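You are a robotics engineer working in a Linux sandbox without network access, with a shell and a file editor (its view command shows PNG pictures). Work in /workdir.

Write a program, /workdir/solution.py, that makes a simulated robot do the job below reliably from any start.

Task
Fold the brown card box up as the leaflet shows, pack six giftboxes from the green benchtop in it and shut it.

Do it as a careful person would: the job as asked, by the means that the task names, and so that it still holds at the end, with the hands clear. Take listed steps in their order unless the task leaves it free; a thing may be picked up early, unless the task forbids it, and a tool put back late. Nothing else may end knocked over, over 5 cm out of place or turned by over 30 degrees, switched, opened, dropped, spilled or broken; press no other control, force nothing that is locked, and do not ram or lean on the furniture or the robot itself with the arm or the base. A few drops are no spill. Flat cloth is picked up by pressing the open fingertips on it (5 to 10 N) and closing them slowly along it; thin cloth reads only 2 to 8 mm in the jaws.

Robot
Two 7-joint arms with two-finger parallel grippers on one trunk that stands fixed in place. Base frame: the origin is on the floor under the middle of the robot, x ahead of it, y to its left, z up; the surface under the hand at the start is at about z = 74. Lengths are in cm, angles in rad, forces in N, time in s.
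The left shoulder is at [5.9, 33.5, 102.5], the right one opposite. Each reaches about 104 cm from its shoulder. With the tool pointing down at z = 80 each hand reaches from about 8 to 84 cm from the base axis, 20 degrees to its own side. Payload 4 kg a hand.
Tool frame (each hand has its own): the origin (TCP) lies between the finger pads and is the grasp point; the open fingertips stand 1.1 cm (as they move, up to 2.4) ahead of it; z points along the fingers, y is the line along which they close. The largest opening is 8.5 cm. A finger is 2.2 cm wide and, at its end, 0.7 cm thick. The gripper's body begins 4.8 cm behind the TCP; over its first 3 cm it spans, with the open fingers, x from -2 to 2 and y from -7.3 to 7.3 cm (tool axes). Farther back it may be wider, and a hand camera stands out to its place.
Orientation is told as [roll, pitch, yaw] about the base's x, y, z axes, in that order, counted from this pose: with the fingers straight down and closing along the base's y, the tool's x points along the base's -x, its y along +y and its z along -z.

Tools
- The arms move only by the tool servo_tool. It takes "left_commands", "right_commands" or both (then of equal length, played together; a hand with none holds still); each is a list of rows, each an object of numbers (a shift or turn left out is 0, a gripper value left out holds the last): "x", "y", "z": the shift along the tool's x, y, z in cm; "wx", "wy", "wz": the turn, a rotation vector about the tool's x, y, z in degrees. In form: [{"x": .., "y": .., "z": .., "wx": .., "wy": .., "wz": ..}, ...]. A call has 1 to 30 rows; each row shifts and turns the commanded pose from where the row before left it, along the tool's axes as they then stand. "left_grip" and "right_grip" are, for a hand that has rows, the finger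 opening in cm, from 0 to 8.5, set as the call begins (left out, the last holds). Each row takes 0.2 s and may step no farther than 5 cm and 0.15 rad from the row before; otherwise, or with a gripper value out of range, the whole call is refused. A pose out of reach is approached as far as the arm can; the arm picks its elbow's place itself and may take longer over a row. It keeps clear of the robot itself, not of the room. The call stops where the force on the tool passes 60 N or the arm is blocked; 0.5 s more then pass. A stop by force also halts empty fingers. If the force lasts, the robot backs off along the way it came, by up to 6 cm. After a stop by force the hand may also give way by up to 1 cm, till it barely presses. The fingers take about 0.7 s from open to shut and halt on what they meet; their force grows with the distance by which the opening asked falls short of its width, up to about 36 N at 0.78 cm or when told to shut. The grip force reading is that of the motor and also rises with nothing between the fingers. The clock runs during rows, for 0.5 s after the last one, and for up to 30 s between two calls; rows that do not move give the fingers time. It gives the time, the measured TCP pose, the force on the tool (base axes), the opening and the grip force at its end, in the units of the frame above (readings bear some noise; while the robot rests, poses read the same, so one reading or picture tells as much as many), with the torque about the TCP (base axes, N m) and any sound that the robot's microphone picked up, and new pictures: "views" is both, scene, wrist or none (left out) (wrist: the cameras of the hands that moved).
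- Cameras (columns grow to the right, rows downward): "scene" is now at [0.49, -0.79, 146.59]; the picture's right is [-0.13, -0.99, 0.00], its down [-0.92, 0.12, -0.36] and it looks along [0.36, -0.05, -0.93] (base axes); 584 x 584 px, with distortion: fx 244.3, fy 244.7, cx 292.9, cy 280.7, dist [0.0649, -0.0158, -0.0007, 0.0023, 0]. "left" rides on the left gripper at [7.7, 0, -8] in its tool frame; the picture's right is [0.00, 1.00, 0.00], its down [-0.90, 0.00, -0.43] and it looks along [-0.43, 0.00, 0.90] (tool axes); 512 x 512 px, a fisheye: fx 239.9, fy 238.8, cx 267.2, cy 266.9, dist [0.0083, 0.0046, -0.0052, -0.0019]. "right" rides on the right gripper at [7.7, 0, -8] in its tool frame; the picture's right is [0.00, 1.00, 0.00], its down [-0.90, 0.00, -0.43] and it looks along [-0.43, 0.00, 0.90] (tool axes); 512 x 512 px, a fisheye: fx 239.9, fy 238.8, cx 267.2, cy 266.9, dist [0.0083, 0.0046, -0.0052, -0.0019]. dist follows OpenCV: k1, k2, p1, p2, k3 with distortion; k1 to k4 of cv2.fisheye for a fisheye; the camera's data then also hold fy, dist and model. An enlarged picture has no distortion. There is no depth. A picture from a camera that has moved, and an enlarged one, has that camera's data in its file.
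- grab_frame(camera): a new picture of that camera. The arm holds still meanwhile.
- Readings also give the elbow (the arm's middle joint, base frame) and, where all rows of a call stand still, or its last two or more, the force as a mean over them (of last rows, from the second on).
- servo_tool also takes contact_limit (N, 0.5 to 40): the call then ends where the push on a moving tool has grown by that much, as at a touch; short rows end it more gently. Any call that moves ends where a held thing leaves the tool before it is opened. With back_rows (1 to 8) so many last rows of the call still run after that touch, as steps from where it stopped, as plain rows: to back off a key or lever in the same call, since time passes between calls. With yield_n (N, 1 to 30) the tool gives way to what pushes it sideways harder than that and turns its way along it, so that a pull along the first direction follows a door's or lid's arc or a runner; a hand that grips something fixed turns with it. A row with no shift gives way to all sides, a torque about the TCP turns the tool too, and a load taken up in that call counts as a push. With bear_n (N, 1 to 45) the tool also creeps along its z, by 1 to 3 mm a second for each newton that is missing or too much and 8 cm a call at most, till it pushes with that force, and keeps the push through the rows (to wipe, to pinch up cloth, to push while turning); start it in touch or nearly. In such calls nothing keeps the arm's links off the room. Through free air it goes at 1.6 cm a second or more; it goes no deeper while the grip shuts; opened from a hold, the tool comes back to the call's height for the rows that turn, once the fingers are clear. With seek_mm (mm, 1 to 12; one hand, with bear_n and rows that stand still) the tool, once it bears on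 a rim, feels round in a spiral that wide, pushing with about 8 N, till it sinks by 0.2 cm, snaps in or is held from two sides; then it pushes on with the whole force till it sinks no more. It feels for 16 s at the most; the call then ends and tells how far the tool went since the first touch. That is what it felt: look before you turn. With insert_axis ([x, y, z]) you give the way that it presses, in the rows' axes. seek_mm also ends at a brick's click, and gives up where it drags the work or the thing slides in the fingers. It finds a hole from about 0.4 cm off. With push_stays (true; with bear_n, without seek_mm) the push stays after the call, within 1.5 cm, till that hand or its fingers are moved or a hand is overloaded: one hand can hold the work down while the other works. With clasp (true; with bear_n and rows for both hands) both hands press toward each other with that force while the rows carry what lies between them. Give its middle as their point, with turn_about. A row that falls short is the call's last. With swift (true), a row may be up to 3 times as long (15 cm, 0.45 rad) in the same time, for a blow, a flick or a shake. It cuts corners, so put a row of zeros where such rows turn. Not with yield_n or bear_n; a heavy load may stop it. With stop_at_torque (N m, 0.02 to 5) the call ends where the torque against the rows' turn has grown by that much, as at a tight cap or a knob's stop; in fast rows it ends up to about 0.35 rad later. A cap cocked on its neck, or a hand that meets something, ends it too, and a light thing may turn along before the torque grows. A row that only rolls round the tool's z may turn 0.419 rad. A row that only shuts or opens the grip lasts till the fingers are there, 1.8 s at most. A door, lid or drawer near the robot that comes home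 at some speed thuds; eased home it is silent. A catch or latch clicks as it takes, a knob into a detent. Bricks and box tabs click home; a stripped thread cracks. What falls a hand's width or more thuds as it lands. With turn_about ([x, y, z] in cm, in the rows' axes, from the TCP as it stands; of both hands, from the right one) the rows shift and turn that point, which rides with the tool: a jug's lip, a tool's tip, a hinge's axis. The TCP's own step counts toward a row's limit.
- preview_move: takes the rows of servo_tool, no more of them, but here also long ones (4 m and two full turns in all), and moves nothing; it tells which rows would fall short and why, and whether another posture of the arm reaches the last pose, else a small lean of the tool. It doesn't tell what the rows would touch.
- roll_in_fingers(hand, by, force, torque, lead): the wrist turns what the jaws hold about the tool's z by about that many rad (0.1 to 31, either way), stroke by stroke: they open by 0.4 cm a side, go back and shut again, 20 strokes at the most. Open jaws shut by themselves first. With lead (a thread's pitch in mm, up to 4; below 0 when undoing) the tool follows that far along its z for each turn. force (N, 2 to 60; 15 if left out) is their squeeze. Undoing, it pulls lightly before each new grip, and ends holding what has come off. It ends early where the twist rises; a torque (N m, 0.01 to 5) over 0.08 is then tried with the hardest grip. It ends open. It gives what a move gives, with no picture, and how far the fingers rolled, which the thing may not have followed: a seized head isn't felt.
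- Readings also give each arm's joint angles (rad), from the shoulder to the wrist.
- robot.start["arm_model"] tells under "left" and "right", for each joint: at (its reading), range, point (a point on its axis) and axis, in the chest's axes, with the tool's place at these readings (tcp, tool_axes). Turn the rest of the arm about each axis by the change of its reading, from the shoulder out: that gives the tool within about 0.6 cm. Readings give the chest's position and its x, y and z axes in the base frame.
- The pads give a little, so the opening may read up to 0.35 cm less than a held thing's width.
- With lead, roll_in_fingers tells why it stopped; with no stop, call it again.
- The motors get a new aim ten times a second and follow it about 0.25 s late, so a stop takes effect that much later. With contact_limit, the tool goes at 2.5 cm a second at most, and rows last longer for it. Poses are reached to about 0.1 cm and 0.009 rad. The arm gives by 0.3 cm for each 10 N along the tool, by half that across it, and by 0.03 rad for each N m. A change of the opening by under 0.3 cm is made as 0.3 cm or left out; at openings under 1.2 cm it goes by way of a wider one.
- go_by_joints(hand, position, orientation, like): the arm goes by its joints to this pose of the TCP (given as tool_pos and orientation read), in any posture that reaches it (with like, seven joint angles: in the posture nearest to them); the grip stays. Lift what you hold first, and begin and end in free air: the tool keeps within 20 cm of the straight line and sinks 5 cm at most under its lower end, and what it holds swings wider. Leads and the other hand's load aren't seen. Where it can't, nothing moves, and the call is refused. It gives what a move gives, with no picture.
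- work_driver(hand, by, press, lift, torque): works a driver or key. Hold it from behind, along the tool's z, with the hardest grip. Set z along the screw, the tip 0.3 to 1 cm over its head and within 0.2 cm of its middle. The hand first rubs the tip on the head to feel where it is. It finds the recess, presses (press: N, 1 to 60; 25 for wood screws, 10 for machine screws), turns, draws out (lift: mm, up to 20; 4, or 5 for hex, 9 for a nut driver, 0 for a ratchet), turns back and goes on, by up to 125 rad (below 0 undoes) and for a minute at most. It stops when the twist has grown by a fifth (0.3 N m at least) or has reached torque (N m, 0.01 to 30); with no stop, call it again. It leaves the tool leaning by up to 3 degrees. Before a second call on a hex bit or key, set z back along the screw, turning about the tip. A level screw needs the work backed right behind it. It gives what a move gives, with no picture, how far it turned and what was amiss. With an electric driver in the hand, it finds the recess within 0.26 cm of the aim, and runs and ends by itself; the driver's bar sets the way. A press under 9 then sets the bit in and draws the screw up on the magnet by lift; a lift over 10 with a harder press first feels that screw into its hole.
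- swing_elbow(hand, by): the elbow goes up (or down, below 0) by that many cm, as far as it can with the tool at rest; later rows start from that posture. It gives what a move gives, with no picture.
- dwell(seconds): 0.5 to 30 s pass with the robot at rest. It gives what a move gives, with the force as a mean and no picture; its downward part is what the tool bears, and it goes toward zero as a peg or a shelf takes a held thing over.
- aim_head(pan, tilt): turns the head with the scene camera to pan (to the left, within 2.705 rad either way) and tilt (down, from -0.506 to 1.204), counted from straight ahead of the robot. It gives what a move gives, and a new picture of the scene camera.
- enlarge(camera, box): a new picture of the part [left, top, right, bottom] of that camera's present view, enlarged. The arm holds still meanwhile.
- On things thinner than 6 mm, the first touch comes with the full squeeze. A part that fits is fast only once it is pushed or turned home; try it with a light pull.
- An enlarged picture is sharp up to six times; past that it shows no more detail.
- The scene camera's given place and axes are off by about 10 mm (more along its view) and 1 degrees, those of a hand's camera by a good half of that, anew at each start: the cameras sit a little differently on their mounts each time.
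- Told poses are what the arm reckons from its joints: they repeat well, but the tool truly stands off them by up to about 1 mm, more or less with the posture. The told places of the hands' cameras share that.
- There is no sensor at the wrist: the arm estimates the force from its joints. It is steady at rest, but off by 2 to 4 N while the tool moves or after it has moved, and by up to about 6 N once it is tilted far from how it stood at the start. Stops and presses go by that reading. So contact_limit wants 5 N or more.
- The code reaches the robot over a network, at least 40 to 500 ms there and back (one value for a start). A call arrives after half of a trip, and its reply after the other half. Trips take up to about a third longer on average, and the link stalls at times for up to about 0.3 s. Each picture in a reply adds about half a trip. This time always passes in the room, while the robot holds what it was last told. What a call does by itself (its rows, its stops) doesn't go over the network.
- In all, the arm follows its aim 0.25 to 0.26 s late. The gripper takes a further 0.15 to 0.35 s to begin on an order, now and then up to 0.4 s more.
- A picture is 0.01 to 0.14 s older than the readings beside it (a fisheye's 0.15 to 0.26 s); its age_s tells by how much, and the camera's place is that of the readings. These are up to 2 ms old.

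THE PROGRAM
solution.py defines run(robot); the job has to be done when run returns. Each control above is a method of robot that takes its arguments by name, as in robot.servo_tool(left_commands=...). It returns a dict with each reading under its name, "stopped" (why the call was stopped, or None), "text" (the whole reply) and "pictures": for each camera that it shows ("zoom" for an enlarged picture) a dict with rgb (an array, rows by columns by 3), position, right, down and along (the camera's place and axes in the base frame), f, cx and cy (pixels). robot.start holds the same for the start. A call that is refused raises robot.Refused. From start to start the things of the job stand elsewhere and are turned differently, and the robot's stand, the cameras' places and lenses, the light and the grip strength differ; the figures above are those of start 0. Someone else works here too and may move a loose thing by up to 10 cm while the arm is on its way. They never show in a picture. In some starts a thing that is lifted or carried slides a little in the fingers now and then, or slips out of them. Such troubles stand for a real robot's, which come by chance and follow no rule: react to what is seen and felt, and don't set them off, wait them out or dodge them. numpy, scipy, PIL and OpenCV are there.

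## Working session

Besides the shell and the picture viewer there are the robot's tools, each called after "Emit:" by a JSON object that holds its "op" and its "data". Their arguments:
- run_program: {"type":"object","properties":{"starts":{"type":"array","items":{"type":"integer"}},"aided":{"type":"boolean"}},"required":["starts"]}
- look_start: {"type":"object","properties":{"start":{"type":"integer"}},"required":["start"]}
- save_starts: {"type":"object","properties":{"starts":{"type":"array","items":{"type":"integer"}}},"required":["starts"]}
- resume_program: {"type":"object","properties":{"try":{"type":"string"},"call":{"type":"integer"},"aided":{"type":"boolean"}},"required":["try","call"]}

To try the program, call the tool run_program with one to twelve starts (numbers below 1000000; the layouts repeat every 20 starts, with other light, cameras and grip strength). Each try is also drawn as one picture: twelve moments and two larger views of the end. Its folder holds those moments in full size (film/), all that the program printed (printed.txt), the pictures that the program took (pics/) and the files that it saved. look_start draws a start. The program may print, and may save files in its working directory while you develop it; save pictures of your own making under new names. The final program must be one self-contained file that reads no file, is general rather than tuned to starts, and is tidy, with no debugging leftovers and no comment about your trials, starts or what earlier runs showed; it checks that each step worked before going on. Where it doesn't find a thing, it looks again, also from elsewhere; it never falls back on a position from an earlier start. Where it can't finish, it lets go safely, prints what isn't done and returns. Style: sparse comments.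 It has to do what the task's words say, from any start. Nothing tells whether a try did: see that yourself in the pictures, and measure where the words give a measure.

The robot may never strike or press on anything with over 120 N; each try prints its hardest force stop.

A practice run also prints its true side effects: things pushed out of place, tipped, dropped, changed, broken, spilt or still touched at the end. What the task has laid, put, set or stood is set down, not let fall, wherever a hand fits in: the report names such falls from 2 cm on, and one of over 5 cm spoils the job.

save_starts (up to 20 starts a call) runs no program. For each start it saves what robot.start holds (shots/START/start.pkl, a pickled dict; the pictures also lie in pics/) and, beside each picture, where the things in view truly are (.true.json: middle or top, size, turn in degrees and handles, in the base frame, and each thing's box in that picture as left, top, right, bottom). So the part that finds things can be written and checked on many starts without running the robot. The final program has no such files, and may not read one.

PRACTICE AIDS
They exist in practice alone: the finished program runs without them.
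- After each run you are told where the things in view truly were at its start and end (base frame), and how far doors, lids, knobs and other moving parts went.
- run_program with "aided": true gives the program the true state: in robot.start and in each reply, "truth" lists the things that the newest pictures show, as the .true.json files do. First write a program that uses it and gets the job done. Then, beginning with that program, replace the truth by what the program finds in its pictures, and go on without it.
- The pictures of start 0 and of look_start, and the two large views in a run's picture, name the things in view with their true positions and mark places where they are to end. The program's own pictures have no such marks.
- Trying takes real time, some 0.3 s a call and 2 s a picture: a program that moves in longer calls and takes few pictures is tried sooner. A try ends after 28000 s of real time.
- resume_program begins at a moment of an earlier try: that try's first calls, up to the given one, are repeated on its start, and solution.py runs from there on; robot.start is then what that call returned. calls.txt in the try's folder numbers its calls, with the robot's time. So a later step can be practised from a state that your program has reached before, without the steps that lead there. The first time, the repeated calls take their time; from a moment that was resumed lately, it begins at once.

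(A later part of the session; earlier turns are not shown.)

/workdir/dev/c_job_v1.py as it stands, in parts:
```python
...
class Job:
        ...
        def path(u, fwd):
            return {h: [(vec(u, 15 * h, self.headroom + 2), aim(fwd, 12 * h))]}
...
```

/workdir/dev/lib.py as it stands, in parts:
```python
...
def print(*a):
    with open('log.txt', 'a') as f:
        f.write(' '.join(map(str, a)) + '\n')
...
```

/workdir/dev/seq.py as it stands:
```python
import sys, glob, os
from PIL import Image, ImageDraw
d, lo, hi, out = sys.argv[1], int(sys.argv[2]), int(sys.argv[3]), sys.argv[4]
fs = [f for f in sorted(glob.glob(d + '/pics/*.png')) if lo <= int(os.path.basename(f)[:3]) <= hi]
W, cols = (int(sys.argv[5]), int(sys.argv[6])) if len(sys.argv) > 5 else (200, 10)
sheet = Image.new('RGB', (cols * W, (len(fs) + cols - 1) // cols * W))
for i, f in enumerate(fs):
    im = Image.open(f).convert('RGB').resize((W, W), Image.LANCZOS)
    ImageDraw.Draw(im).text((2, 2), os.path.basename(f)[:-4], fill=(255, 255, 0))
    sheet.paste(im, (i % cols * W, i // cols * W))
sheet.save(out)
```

View /tmp/s.png

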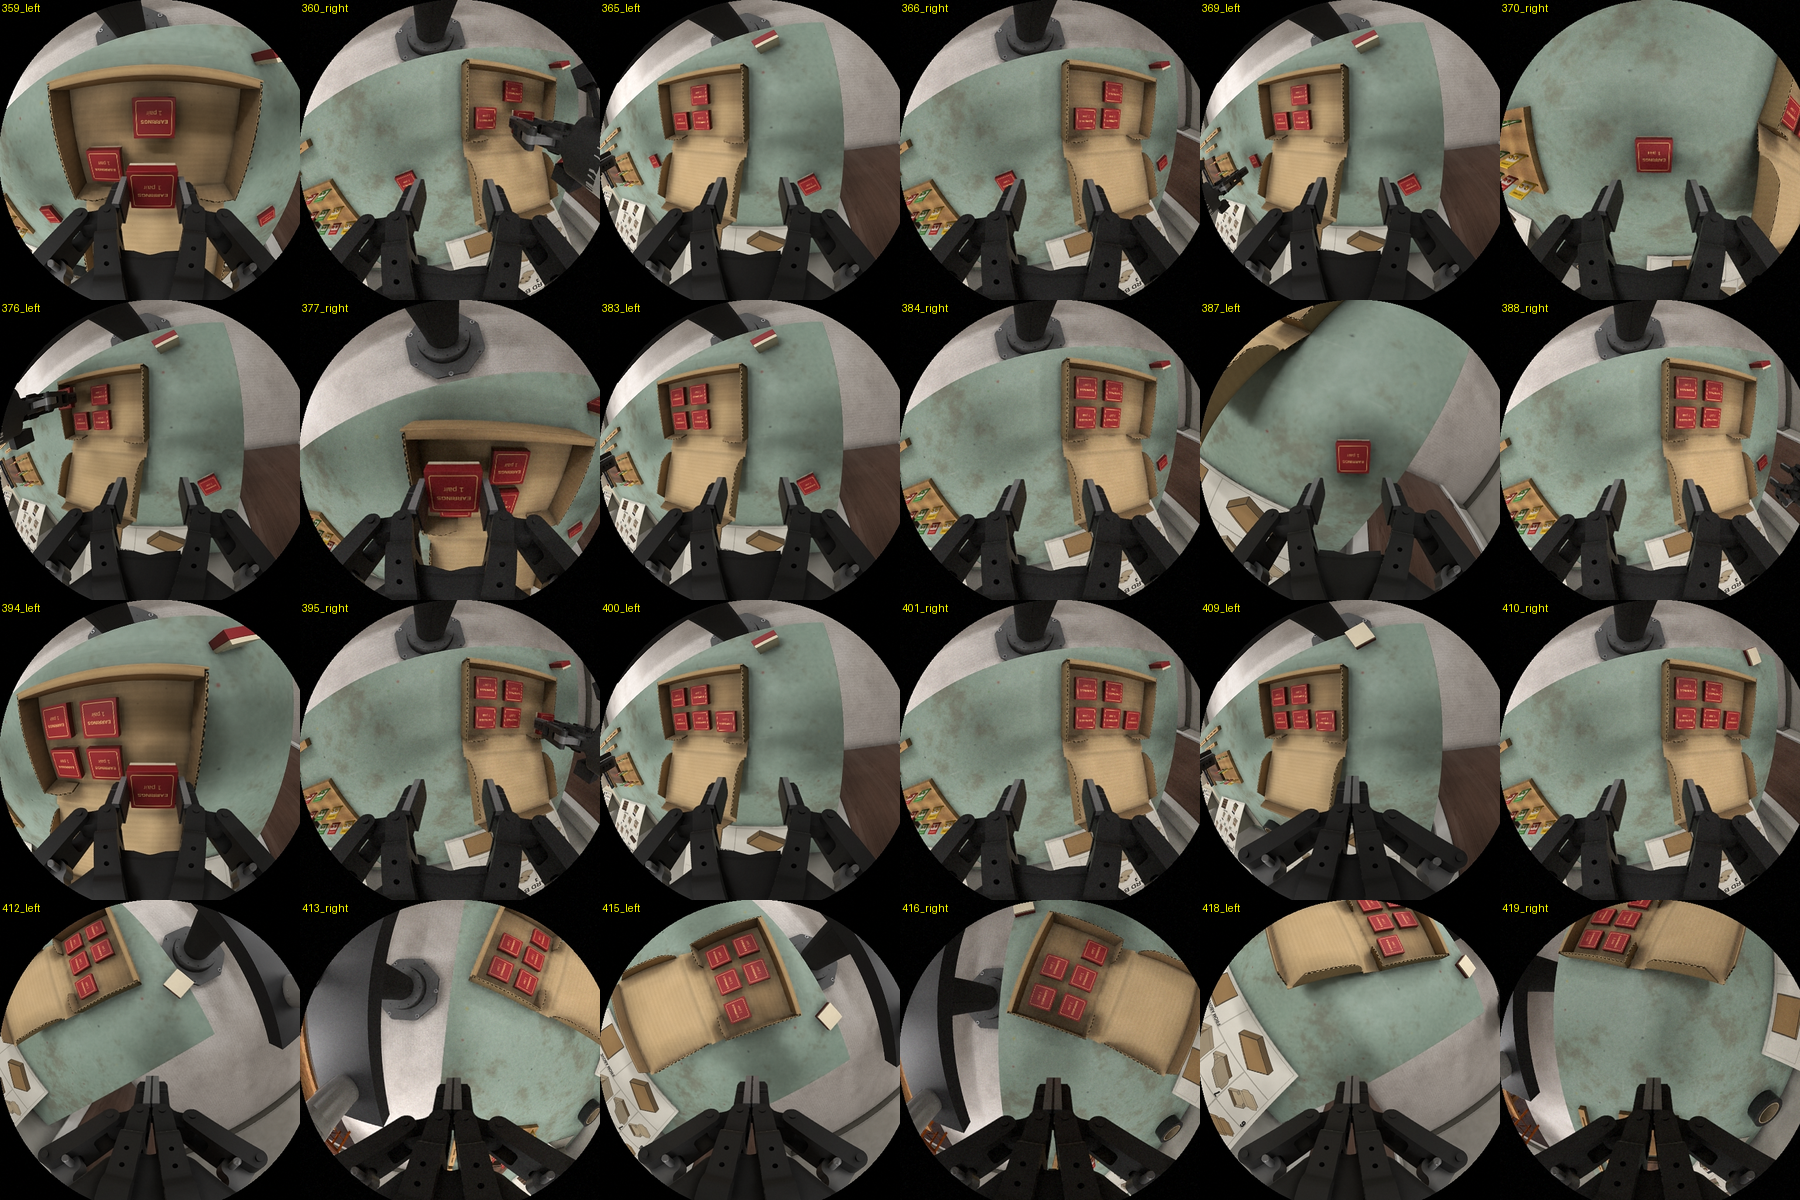

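```bash
cd /workdir && python3 dev/seq.py runs/082_start312 274 352 /tmp/s.png 300 6; sed -n 170,245p runs/082_start312/calls.txt | cut -c1-60 | grep -v grab_frame | tr '\n' ';'
```

```text
170 426.4 s servo_tool;171 427.9 s servo_tool;174 431.8 s servo_tool;175 434.7 s servo_tool;176 437.2 s servo_tool;177 443.9 s servo_tool;178 446.3 s servo_tool;179 450.0 s servo_tool;180 454.6 s servo_tool;181 463.4 s dwell;182 466.9 s servo_tool;183 469.6 s servo_tool;186 473.1 s servo_tool;189 475.1 s preview_move;190 476.9 s servo_tool;191 479.2 s servo_tool;192 481.3 s servo_tool;193 483.1 s servo_tool;194 484.6 s servo_tool;197 488.0 s servo_tool;198 491.1 s servo_tool;199 493.6 s servo_tool;200 500.4 s servo_tool;201 502.8 s servo_tool;202 506.2 s servo_tool;203 510.7 s servo_tool;204 519.6 s dwell;205 523.1 s servo_tool;206 526.5 s servo_tool;209 528.5 s preview_move;210 530.9 s servo_tool;211 533.3 s servo_tool;212 535.4 s servo_tool;213 537.5 s servo_tool;214 538.9 s servo_tool;217 542.2 s servo_tool;218 545.0 s servo_tool;219 547.5 s servo_tool;220 554.2 s servo_tool;221 556.6 s servo_tool;222 560.1 s servo_tool;223 564.6 s servo_tool;224 573.4 s dwell;225 576.9 s servo_tool;226 580.5 s servo_tool;229 582.5 s preview_move;230 584.4 s servo_tool;233 589.8 s servo_tool;234 591.5 s servo_tool;235 595.6 s servo_tool;236 597.1 s servo_tool;237 598.8 s servo_tool;238 601.7 s servo_tool;241 603.7 s preview_move;242 605.2 s servo_tool;243 609.9 s servo_tool;
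```

View /tmp/s.png

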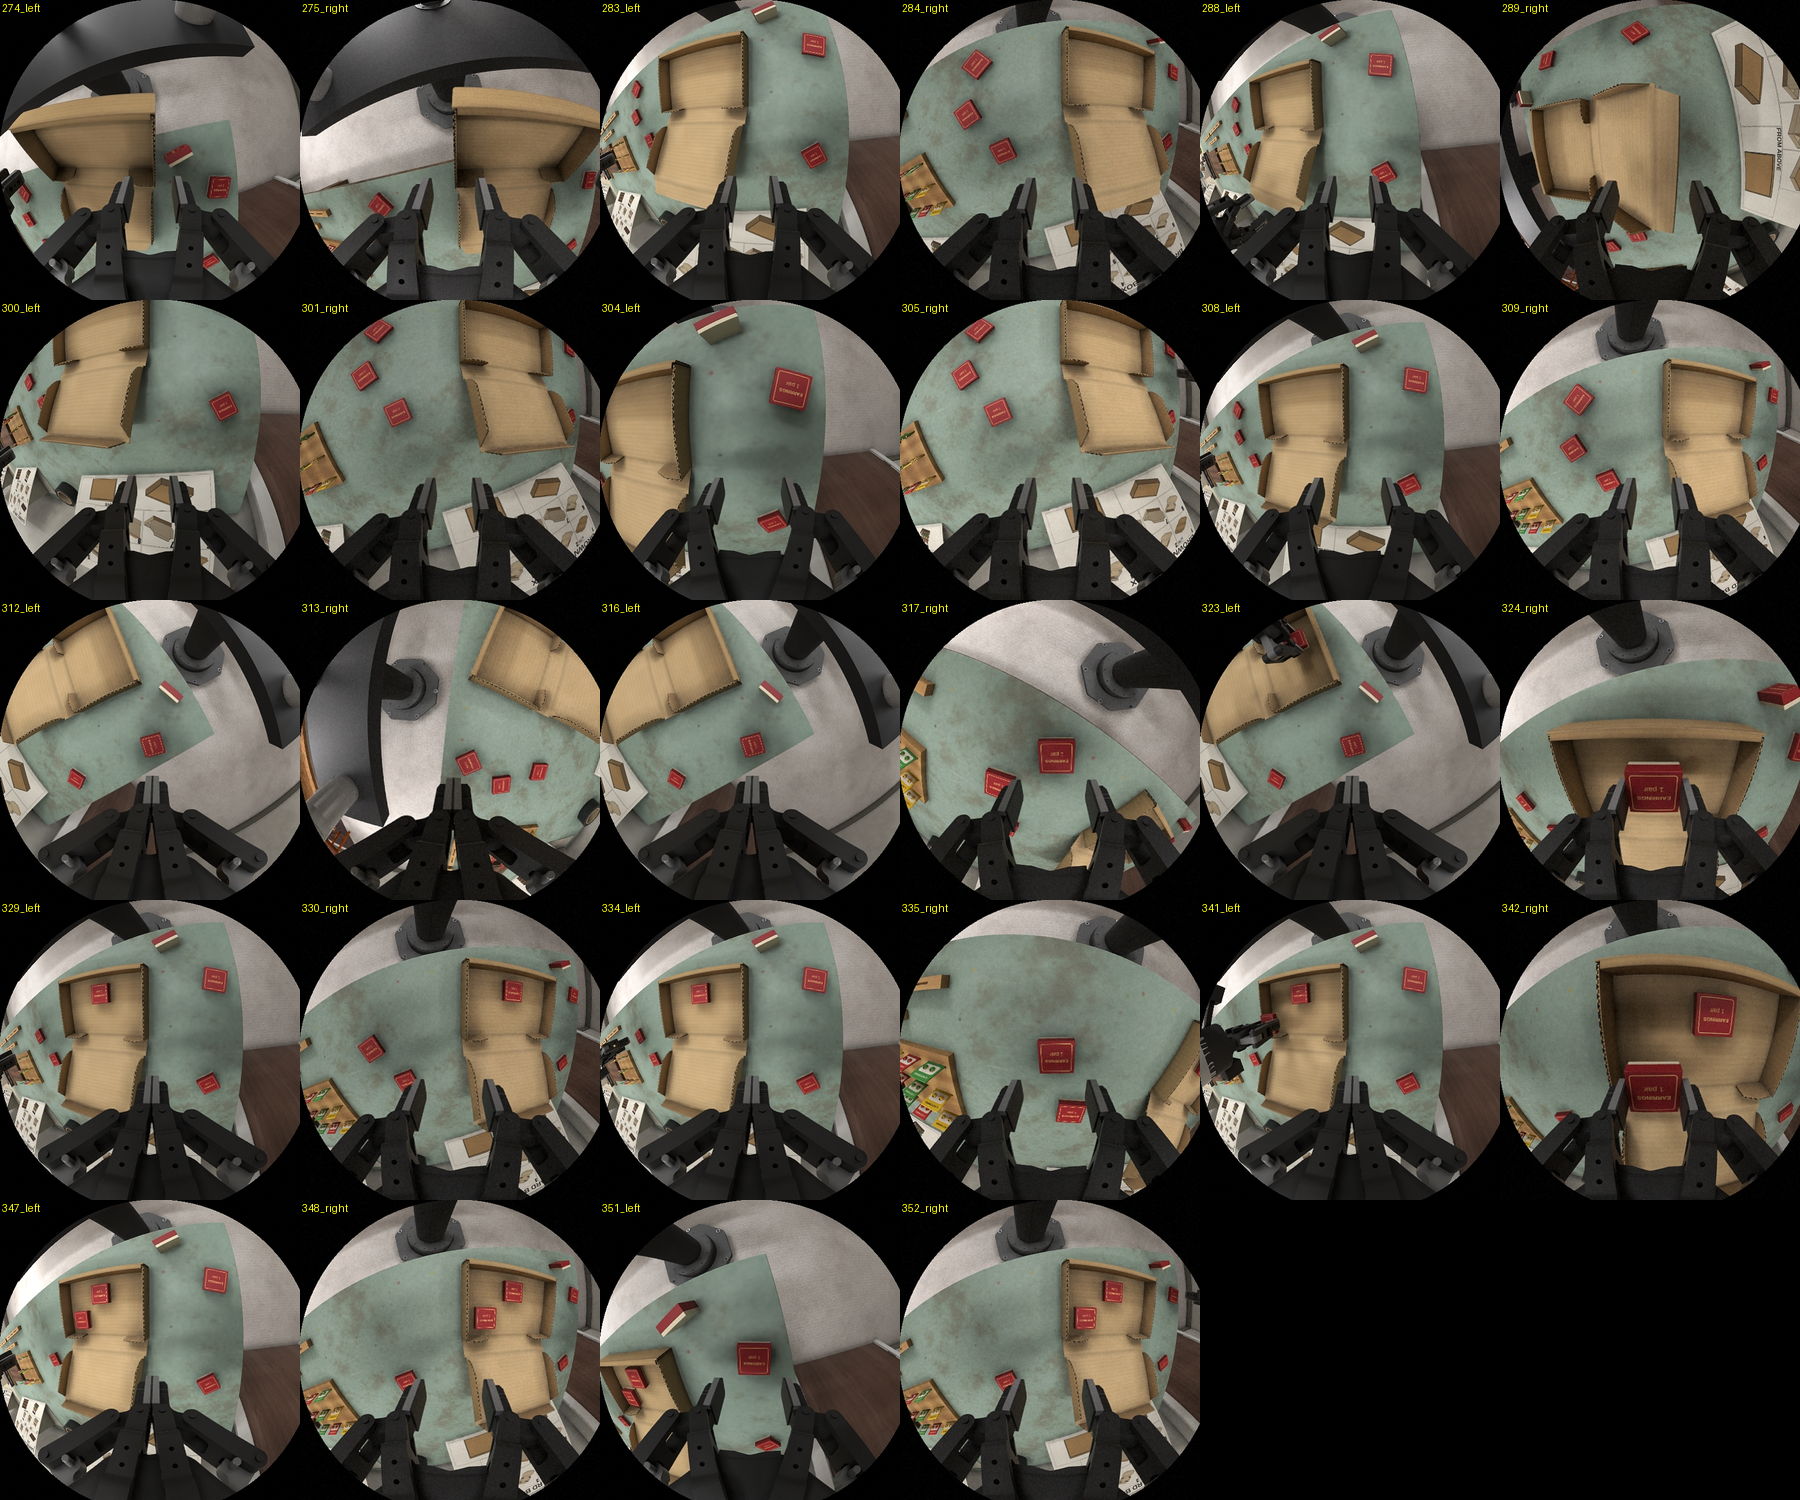

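```bash
cd /workdir && ls runs/082_start312/pics/*_left.png | xargs -n1 basename | cut -c1-3 | tr '\n' ' '; python3 - <<'EOF'
import glob, os
from PIL import Image, ImageDraw
fs=[f for f in sorted(glob.glob('/workdir/runs/082_start312/pics/*_left.png')) if 100<=int(os.path.basename(f)[:3])<=275]
W,cols=380,5
sheet=Image.new('RGB',(cols*W,(len(fs)+cols-1)//cols*W))
for i,f in enumerate(fs):
    im=Image.open(f).convert('RGB').resize((W,W),Image.LANCZOS); ImageDraw.Draw(im).text((2,2),os.path.basename(f)[:-4],fill=(255,255,0)); sheet.paste(im,(i%cols*W,i//cols*W))
sheet.save('/tmp/s.png')
EOF
sed -n 134,283p src/c_job.py; sed -n 364,430p src/c_job.py
```

```text
000 002 006 010 029 039 056 066 082 091 108 116 132 136 148 157 186 190 201 210 224 227 235 248 257 270 274 283 288 300 304 308 312 316 323 329 334 341 347 351 359 365 369 376 383 387 394 400 409 412 415 418 
    def panel_paths(self, h, u, hinge, length, fwd):
        """Fingertip poses that lift a flat panel by its edge, and that bend it over."""
        root, out = vec(u, hinge * h, 0), Y * h
        lift = Z * 1.1 * abs(cs(fwd)[1])

        def flat(gap, z, lean=0):
            return root + out * (length + gap) + Z * z + lift, aim(fwd, lean * h)

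        def under(a, r, lean, push=0.0, dz=0.0):
            (c, s), R = cs(a), aim(fwd, lean * h)
            v, z = r * c + HALF * s - 0.06 * push * c, HALF + r * s - HALF * c - 0.03 * push * s + dz
            return root + out * v + Z * z + lift + R[:, 1] * 0.6 * h, R

        def over(a):
            (c, s), R = cs(a), aim(fwd, ramp(a, [90, 150], [30, 10]) * h)
            normal, spot = out * s - Z * c, root + Z * HALF + (length - 0.6) * (out * c + Z * s)
            return spot + normal * (HALF + stand_off(normal, R) - 0.3), R

        return flat, under, over

    def raise_panel(self, h, name, places, hinge, length, top):
        def paths(u, fwd):
            flat, under, over = self.panel_paths(h, u, hinge, length, fwd)
            return {h: [flat(2.3, 0), flat(1.5, 0, 20), under(45, length, 30), over(top)],
                    -h: [((u, -3.5 * h, 0), aim(fwd, -20 * h))]}

        def room(u):
            spots = [(u + du, (hinge + length + dv) * h) for du in (-1.2, 0, 1.2) for dv in (0, 1.2, 2.4, 3.6)]
            return min(self.clearance(spots, self.eyes.gifts), 0.5)

        arms, places = self.arms, sorted(places, key=room, reverse=True)
        u, fwd = arms.choose([(u, fwd) for fwd in (0, -10, 10) for u in places], paths)
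        flat, under, over = self.panel_paths(h, u, hinge, length, fwd)
        self.hold(-h, u, -3.5 * h, fwd, 42)
        if self.box[name] < 15:
            # Coming down over the card and sliding out moves any giftbox that lies too close.
            arms.move(h, [flat(-1.2, self.headroom()), flat(-1.2, 2.5)], grip=0)
            arms.move(h, [flat(-1.2, 0.75), flat(2.3, 0.75), flat(1.2, 0.75)], step=0.8)
            arms.move(h, [flat(1.05, -0.15), flat(-0.8, -0.15)], step=0.4)
            arms.move(h, [under(a, length - 0.1, ramp(a, [8, 30], [0, 20]), 21, ramp(a, [0, 20, 60], [-0.1, -0.15, -0.3]))
                          for a in np.linspace(2, 60, 29)])
            arms.move(h, [under(42, length + 0.1, 20), flat(1.55, 1.6, 20), flat(1.35, 0.38, 20)], step=0.7)
        else:
            arms.move(h, [flat(1.55, self.headroom(), 20), flat(1.55, 2.5, 20), flat(1.35, 0.38, 20)], grip=0, step=2)
        arms.move(h, [flat(0.25, 0.38, 20)] + [
            under(a, length - 0.6, ramp(a, [20, 45], [20, 30]), dz=ramp(a, [20, 60], [-0.45, -0.3]))
            for a in range(24, 61, 4)], step=0.4)
        # A crease springs back a long way, and less after it has been held.
        arms.move(h, [over(a) for a in np.linspace(70, top, 18)])
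        arms.wait(8)
        tip, R = over(75)
        arms.move(h, [over(a) for a in np.linspace(top, 75, 12)] + [(tip + 1.5 * h * Y, R)])
        self.box[name] = 90

    def raise_side(self, h):
        self.raise_panel(h, NAME[h] + ' side', (0, 1.5, -1.5, 3, -3, 4.5, -4.5), BASE_V, 3.9, 153)
        self.box.update({NAME[h] + ' front ear': -18, NAME[h] + ' back ear': -18})

    def raise_wing(self, h):
        self.raise_panel(h, NAME[h] + ' lid wing', (17.5, 19, 16, 20.5), WING_V, 3.0, 155)

    # Ears

    def fold_ear(self, h, end, top=160):
        def sweep(a, inward, z=0.65):
            c, s = cs(a)
            along, normal = vec(end * c, -h * s, 0), vec(end * s, h * c, 0)
            tip = vec(end * EAR_U, 10.2 * h, z) + 3.2 * along + (HALF + 1.1 * abs(s) + 1.3 * abs(c)) * normal
            return tip, aim(0, -h * max(inward, ramp(a, [90, 140], [0, 8])))

        arms = self.arms
        inward, = arms.choose([(0,), (8,), (14,)], lambda lean: {h: [sweep(a, lean) for a in (-24, 30, 90)]})
        entry, R = vec(5.5 * end, (12.5 + 3.5 * cs(inward)[1]) * h, 0.65), sweep(-24, inward)[1]
        arms.move(h, [arms.lifted(h, 6.5), (entry + 6 * Z, R), (entry + 2 * Z, R)], grip=0, step=2.5)
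        arms.move(h, [(entry, R)] + [sweep(a, inward) for a in np.linspace(-24, top, 22)], step=0.8)
        arms.wait(5)
        arms.move(h, [sweep(a, inward) for a in np.linspace(top, 65, 12)[1:]] + [sweep(65, inward, 6.5)], step=1.5)

    def fold_ears(self, h):
        self.hold(-h, 0, -3.5 * h)
        for end, name in ((1, ' back ear'), (-1, ' front ear')):
            if self.box[NAME[h] + name] < 80:
                self.fold_ear(h, end)
                self.box[NAME[h] + name] = 90

    # Tilting the box by its sides, so that the bench bends a crease

    def tilt_poses(self, holds, motion, back=0.0):
        """A hold is the end that stays down, the hand's lean and its u; a motion lists angles and shifts along u."""
        paths = {}
        for h, (end, lean, place) in holds.items():
            pivot, R = vec(end * BASE_U, 0, HALF), aim(end * lean)
            grasp = vec(place, 0, 1.3 if lean < 42 else 1.9) - back * R[:, 2] - pivot
            paths[h] = [(pivot + rot(Y, end * a) @ grasp + vec(shift, h * BASE_V, -ramp(a, [0, 15], [0, 0.2])),
                         rot(Y, end * a) @ R) for a, shift in motion]
        return paths

    def plan_tilt(self, plans):
        """Of several motions, each with the holds that suit it, one that is in reach and a hold for each hand."""
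        def paths(motion, holds):
            first, last = (self.tilt_poses(holds, [pose], 8) for pose in (motion[0], motion[-1]))
            return {h: first[h] + path + last[h] for h, path in self.tilt_poses(holds, motion[::3]).items()}

        options = []
        for motion, holds in plans:
            left, right = (self.arms.rank([(motion, {h: hold}) for hold in holds], paths)[:2] for h in BOTH)
            options += [(motion, {**a, **b}) for _, a in left for _, b in right]
        return self.arms.choose(options, paths)

    def take_sides(self, holds, start):
        above, near, on = (self.tilt_poses(holds, [start], back) for back in (8, 0.3, 0))
        self.arms.play({h: above[h] * 3 for h in BOTH}, grip=3.6)
        self.glance()
        self.arms.play(near, step=1, contact_limit=15)
        self.arms.play({h: on[h] * 4 for h in BOTH}, grip=0)
        if not all(0.12 < self.arms.width(h) < 0.7 for h in BOTH):
            raise Blocked('missed the sides')

    def swing(self, paths):
        """Carry the box along both hands' paths; if that is stopped, take it back the way it came."""
        try:
            self.arms.play(paths, carrying=True)
        except Blocked:
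            reached = np.argmin([np.linalg.norm(tip - self.arms.pose(1)[0]) for tip, _ in paths[1]])
            self.arms.play({h: path[reached::-1] for h, path in paths.items()})
            raise

    def tilt(self, plans):
        motion, holds = self.plan_tilt(plans)
        peak = np.argmax([a for a, _ in motion]) or len(motion)
        self.take_sides(holds, motion[0])
        self.swing(self.tilt_poses(holds, motion[:peak + 1]))
        if motion[peak + 1:]:
            self.arms.wait(8)
            self.arms.play(self.tilt_poses(holds, motion[peak:]))
        above, near = (self.tilt_poses(holds, motion[-1:], back) for back in (8, 0.3))
        self.arms.play({h: near[h] * 3 for h in BOTH}, grip=3)
        self.arms.play(above, step=2)
        self.box['x'], self.box['y'] = (self.arms.origin + self.arms.axes[:, 0] * motion[-1][1])[:2]
        self.set_frame()

    def lift_front(self, top=72):
        angles = np.r_[np.linspace(0, top, 22), np.linspace(top, 0, 19)[1:]]
        holds = [(-1, lean, 0) for lean in (30, 20, 40, 10, 50)]
        self.tilt([([(a, shift * (a / top) ** 1.5) for a in angles], holds) for shift in (8, 4, 12, 0, 16)])
        self.box.update({'front wall': 36, 'left side': 89, 'right side': 89})

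    # The double front wall


    # Back wall and lid flap

    def raise_back(self, top=88, stay=47):
        """Tilting the tray up bends the back wall, and leaves the lid flat on the bench for its wings."""
        begin = self.box['tilt'] if self.box['tilt'] > 8 else 0
        if not begin and self.local(self.home)[0] > 10:
            self.lower_tray()  # it has dropped flat again, too near the robot for a fresh hold

        def plan(goal):
            shift = goal + self.local(self.home)[0]
            motion = [(a, shift * min((a - begin) / 50, 1)) for a in np.linspace(begin, top, 22)]
            # The further the hands end up leaning, the further they must keep from whatever stands behind the blank.
            return motion + [(a, motion[-1][1]) for a in np.linspace(top, stay, 13)[1:]], [
                (1, lean, place) for lean in (35, 45, 25, 15) for place in (1, 3)
                if goal + 33.4 * cs(top - lean)[1] < 20]

        self.tilt(map(plan, (-8, -12, -16, -19, -21)))
        self.box.update({'tilt': 43, 'back wall': 43})

    def lower_tray(self):
        def later(shift, h):
            return {k: [(tip + X * shift, R) for tip, R in path] for k, path in self.shut_reach(h).items()}

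        home = self.local(self.home)[0]
        shift, _ = self.arms.rank([(home + s, h) for s in (0, -2, -4, -5.5, -7) for h in BOTH], later)[0]
        motion = [(self.box['tilt'] * (1 - share), shift * min(1.2 * share, 1)) for share in np.linspace(0, 1, 16)]
        self.tilt([(motion, [(1, lean, place) for lean in (25, 35, 15, 5) for place in (1, 3)])])
        self.box['tilt'] = 0

    def flap_crease(self, back, lid=0.0):
        return vec(BASE_U, 0, HALF) + sum(n * vec(cs(a)[0], 0, cs(a)[1]) for n, a in ((WALL, back), (LID, back + lid)))

    def fold_flap(self):
        """Pinching the flap upright bends it; leaning the hand and lowering the lid bend it further."""
        arms, back, lid = self.arms, self.box['back wall'], self.box['lid']
        packed = lid > 25  # the tray must then stay level, and the back wall fairly upright
        low, twist, rest = (46, 72, 0.45) if packed else (16, 48, 0.2)

        def pinch(h, side, share, gap):
            turn = rot(Y, -ramp(share, [0, 1], [max(back + lid - 70, 0), twist]))
            crease = self.flap_crease(back + (low - back) * share, lid * (1 - share))
            return crease + turn @ Z * (gap + 1.1 * cs(side)[1]), turn @ aim(0, side * h, 90 * h)

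        def paths(h, side):
            return {h: [pinch(h, side, 0, 5), pinch(h, side, 0, 0), pinch(h, side, 1, 0)],
                    -h: [self.on_rim(-h) if packed else ((8, -22 * h, 17), aim(0, -15 * h))]}

        h, side = arms.choose([(h, side) for side in (0, 10, 18) for h in BOTH], paths)
        on = partial(pinch, h, side)
        if packed:
            self.hold_rim(-h)
        else:
            arms.move(-h, paths(h, side)[-h])
        tip, R = on(0, 5)
        arms.move(h, [(tip + vec(-5, 8 * h, 2), R)] + [(tip, R)] * 3, grip=6, step=2)
        self.glance()
        arms.move(h, [on(0, -0.1)], step=1.5)
        for opening, gap in ((3, 0.1), (1.5, 0.4), (0, 0.6)):
            arms.move(h, [on(0, gap)] * 3, grip=opening)
        arms.move(h, [on(share, 0.6) for share in np.linspace(0, 1, 16)], step=1)
        arms.wait(8)
        arms.move(h, [on(share, 0.6) for share in np.linspace(1, rest, 12)], step=1)
        arms.move(h, [on(rest, 0.6)] * 3 + [on(rest, 6)], grip=3)
        self.box['lid flap'] = 65

    # Packing
```

View /tmp/s.png

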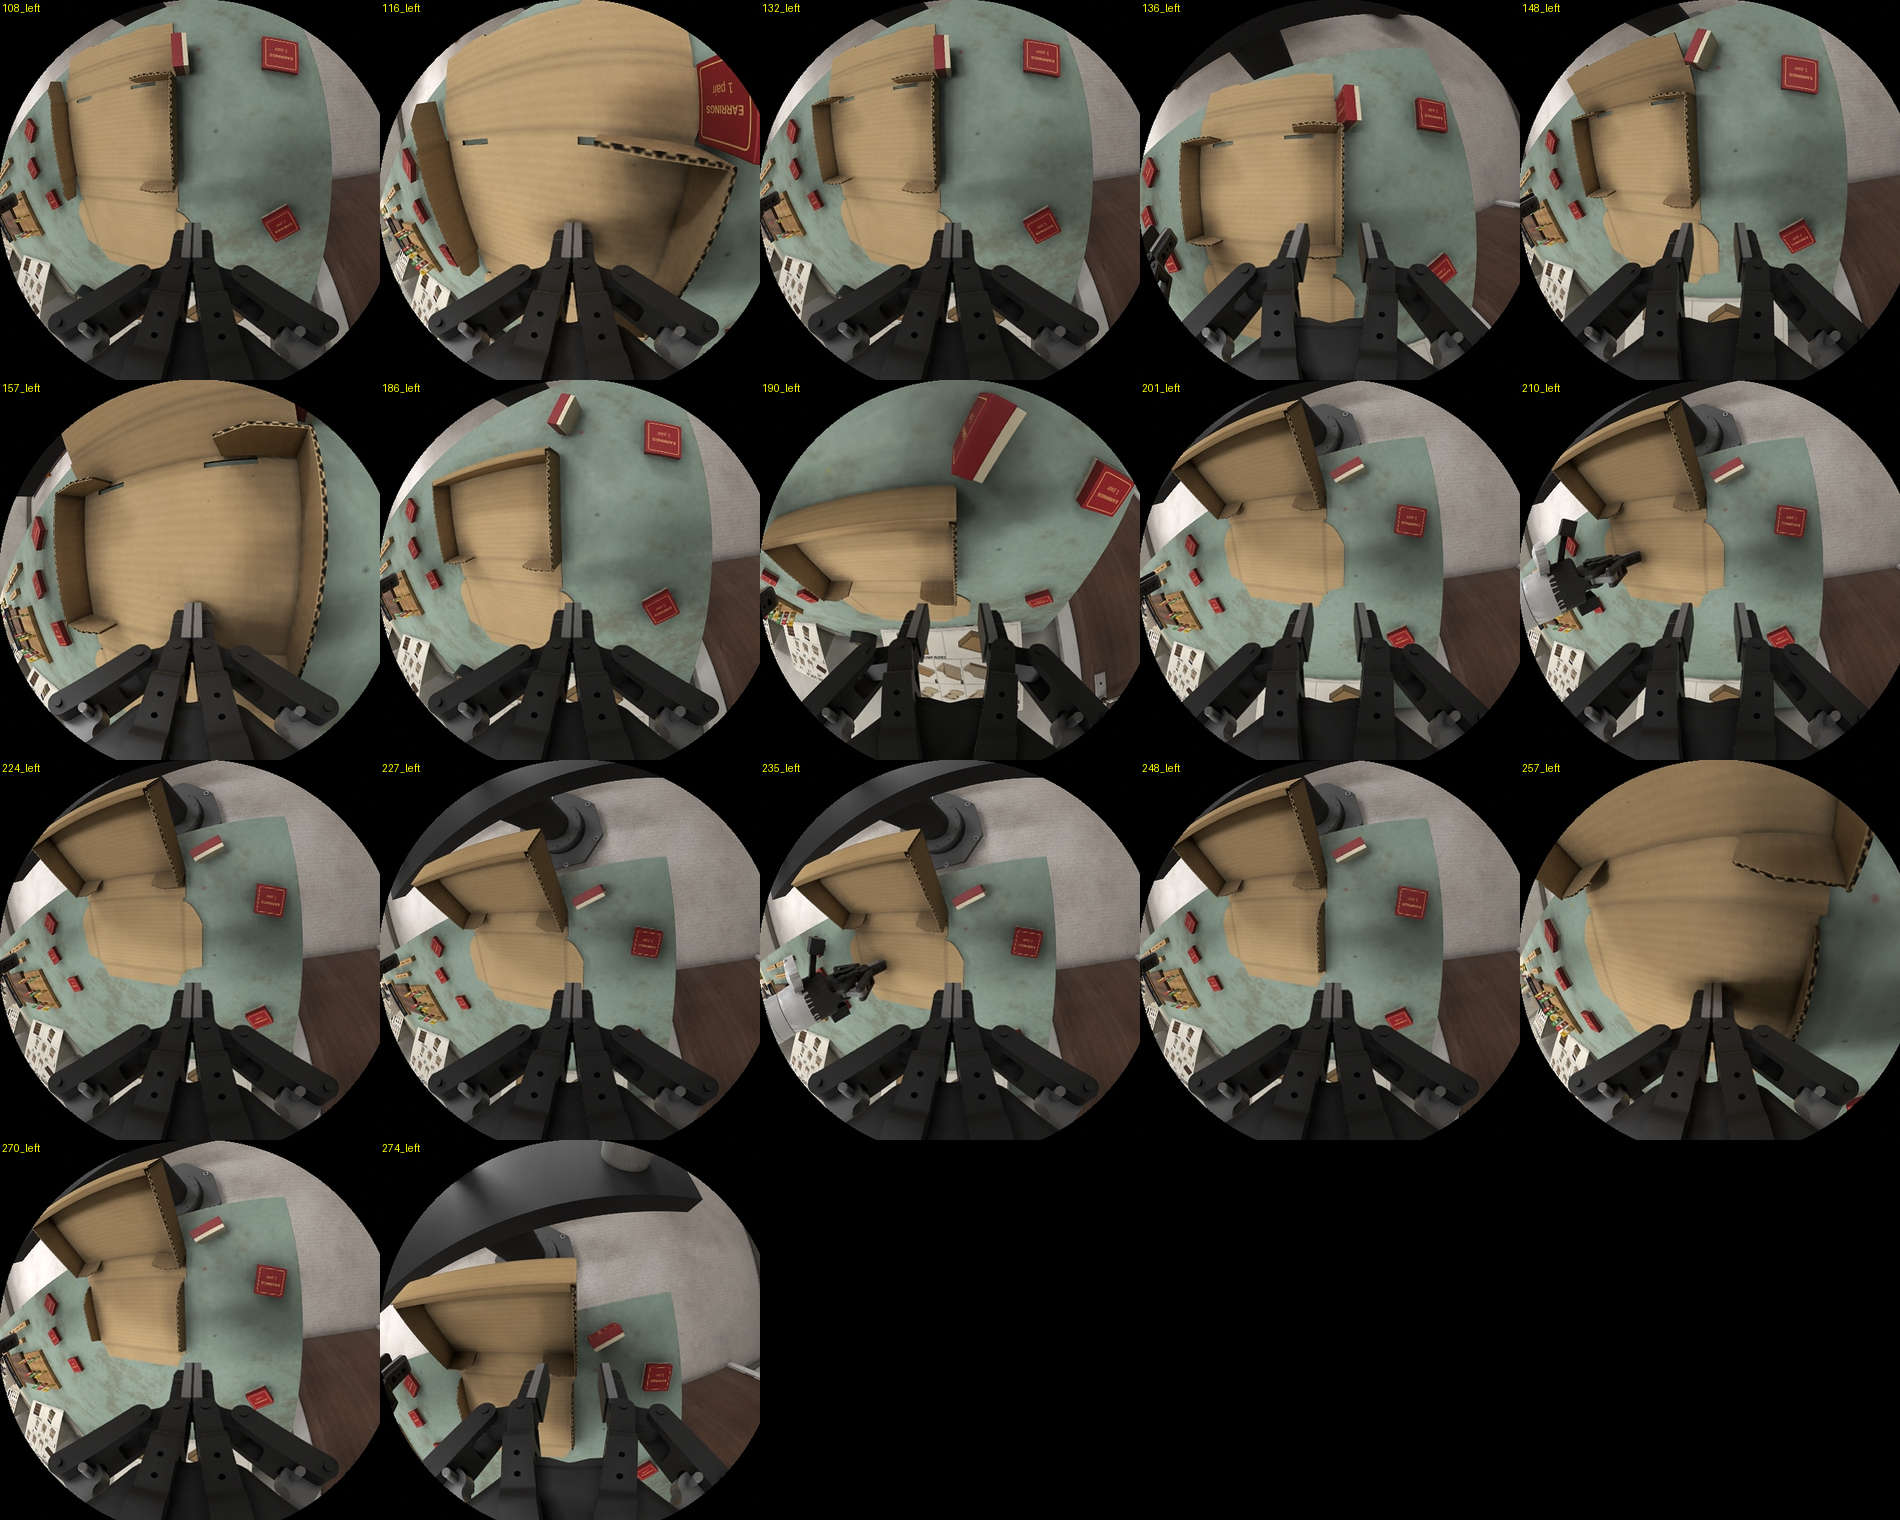

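```bash
cd /workdir && python3 - <<'EOF'
import glob, os
from PIL import Image, ImageDraw
fs=[f for f in sorted(glob.glob('/workdir/runs/082_start312/pics/*_left.png')) if int(os.path.basename(f)[:3])<=108]
W,cols=460,4
sheet=Image.new('RGB',(cols*W,(len(fs)+cols-1)//cols*W))
for i,f in enumerate(fs):
    im=Image.open(f).convert('RGB').resize((W,W),Image.LANCZOS); ImageDraw.Draw(im).text((2,2),os.path.basename(f)[:-4],fill=(255,255,0)); sheet.paste(im,(i%cols*W,i//cols*W))
sheet.save('/tmp/s.png')
EOF
head -95 runs/082_start312/calls.txt | cut -c1-60 | tr '\n' ';'
```

```text
1 4.8 s servo_tool;2 5.1 s grab_frame;3 5.8 s grab_frame;4 8.8 s servo_tool;5 9.3 s grab_frame;6 9.9 s grab_frame;7 13.2 s servo_tool;8 13.6 s grab_frame;9 14.2 s grab_frame;10 16.4 s servo_tool;11 18.5 s servo_tool;12 20.5 s servo_tool;13 21.9 s servo_tool;14 23.1 s servo_tool;15 25.6 s servo_tool;16 27.3 s servo_tool;17 29.3 s servo_tool;18 31.4 s servo_tool;19 32.6 s servo_tool;20 33.9 s servo_tool;21 36.3 s servo_tool;22 38.8 s servo_tool;23 39.1 s grab_frame;24 39.7 s grab_frame;25 40.6 s preview_move;26 42.5 s servo_tool;27 44.6 s servo_tool;28 46.7 s servo_tool;29 48.8 s servo_tool;30 50.4 s servo_tool;31 50.8 s grab_frame;32 51.4 s grab_frame;33 53.4 s servo_tool;34 56.4 s servo_tool;35 58.9 s servo_tool;36 65.6 s servo_tool;37 68.0 s servo_tool;38 71.7 s servo_tool;39 76.2 s servo_tool;40 85.1 s dwell;41 88.8 s servo_tool;42 91.2 s servo_tool;43 91.6 s grab_frame;44 92.2 s grab_frame;45 93.2 s preview_move;46 95.2 s servo_tool;47 97.2 s servo_tool;48 99.3 s servo_tool;49 101.1 s servo_tool;50 102.6 s servo_tool;51 103.0 s grab_frame;52 103.5 s grab_frame;53 105.7 s servo_tool;54 108.7 s servo_tool;55 111.1 s servo_tool;56 117.8 s servo_tool;57 120.3 s servo_tool;58 124.0 s servo_tool;59 128.5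 s servo_tool;60 137.3 s dwell;61 141.0 s servo_tool;62 143.6 s servo_tool;63 144.0 s grab_frame;64 144.6 s grab_frame;65 147.1 s servo_tool;66 149.4 s servo_tool;67 151.5 s servo_tool;68 153.4 s servo_tool;69 154.8 s servo_tool;70 155.2 s grab_frame;71 155.8 s grab_frame;72 156.5 s preview_move;73 158.6 s servo_tool;74 165.2 s servo_tool;75 171.1 s dwell;76 175.8 s servo_tool;77 176.1 s preview_move;78 179.1 s servo_tool;79 185.8 s servo_tool;80 191.7 s dwell;81 195.6 s servo_tool;82 199.0 s servo_tool;83 199.3 s grab_frame;84 199.9 s grab_frame;85 202.5 s servo_tool;86 204.6 s servo_tool;87 206.6 s servo_tool;88 208.5 s servo_tool;89 210.0 s servo_tool;90 210.3 s grab_frame;91 211.0 s grab_frame;92 211.7 s preview_move;93 214.6 s servo_tool;94 222.0 s servo_tool;95 227.8 s dwell;
```

View /tmp/s.png

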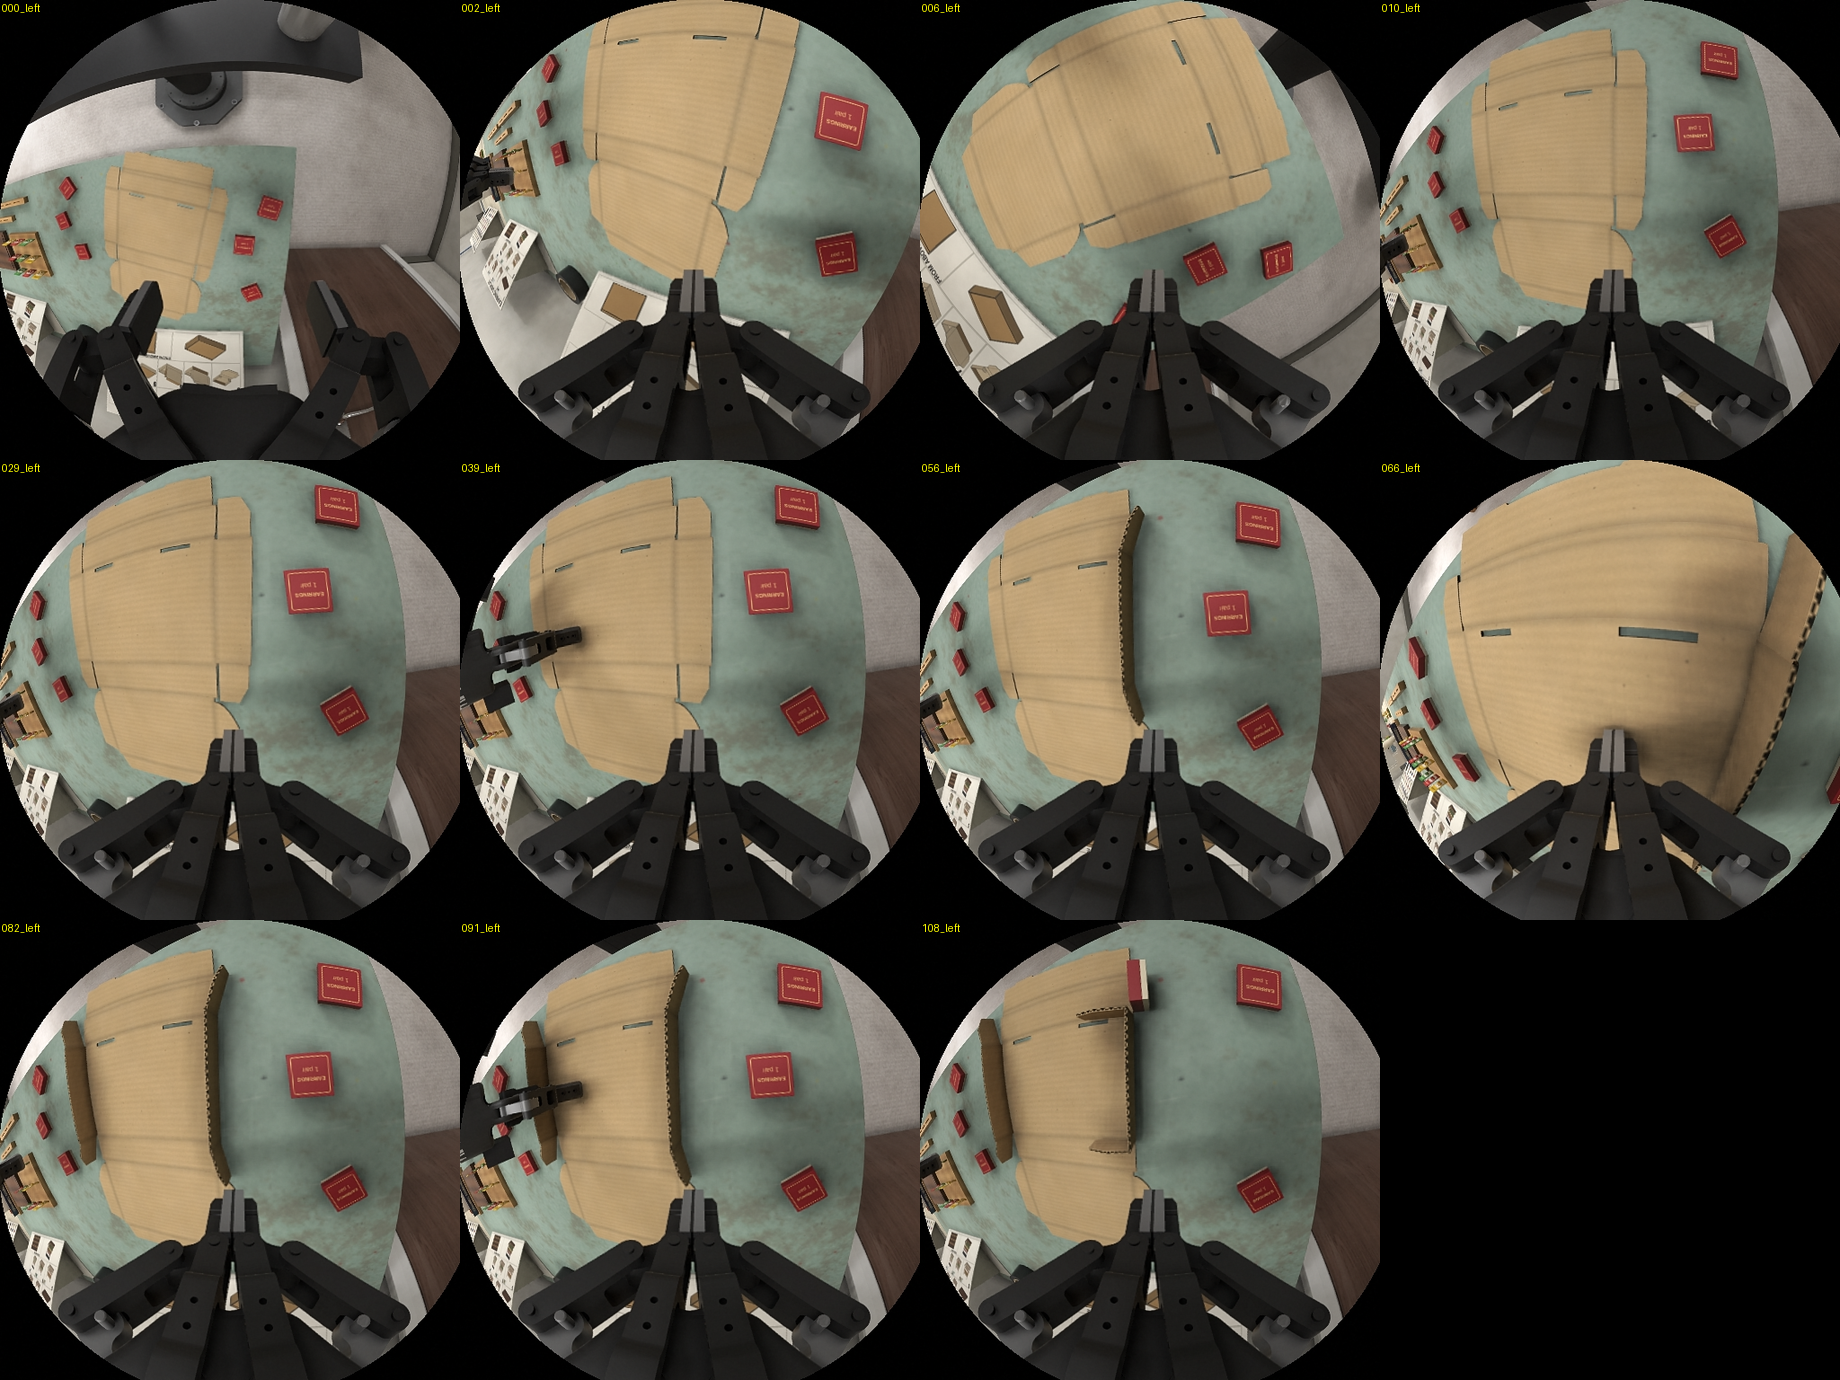

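```bash
cd /workdir && cat > solution.py <<'EOF'
def run(robot):
    for cam in ('left', 'scene'):
        r = robot.grab_frame(camera=cam)
        print(cam, r.get('left_tool_pos'), [(t['centre'], t.get('tilt'), t.get('yaw')) for t in r.get('truth', []) if t['name'] == 'giftbox' and t['centre'][1] > 5])
EOF
```

```text
(no output)
```

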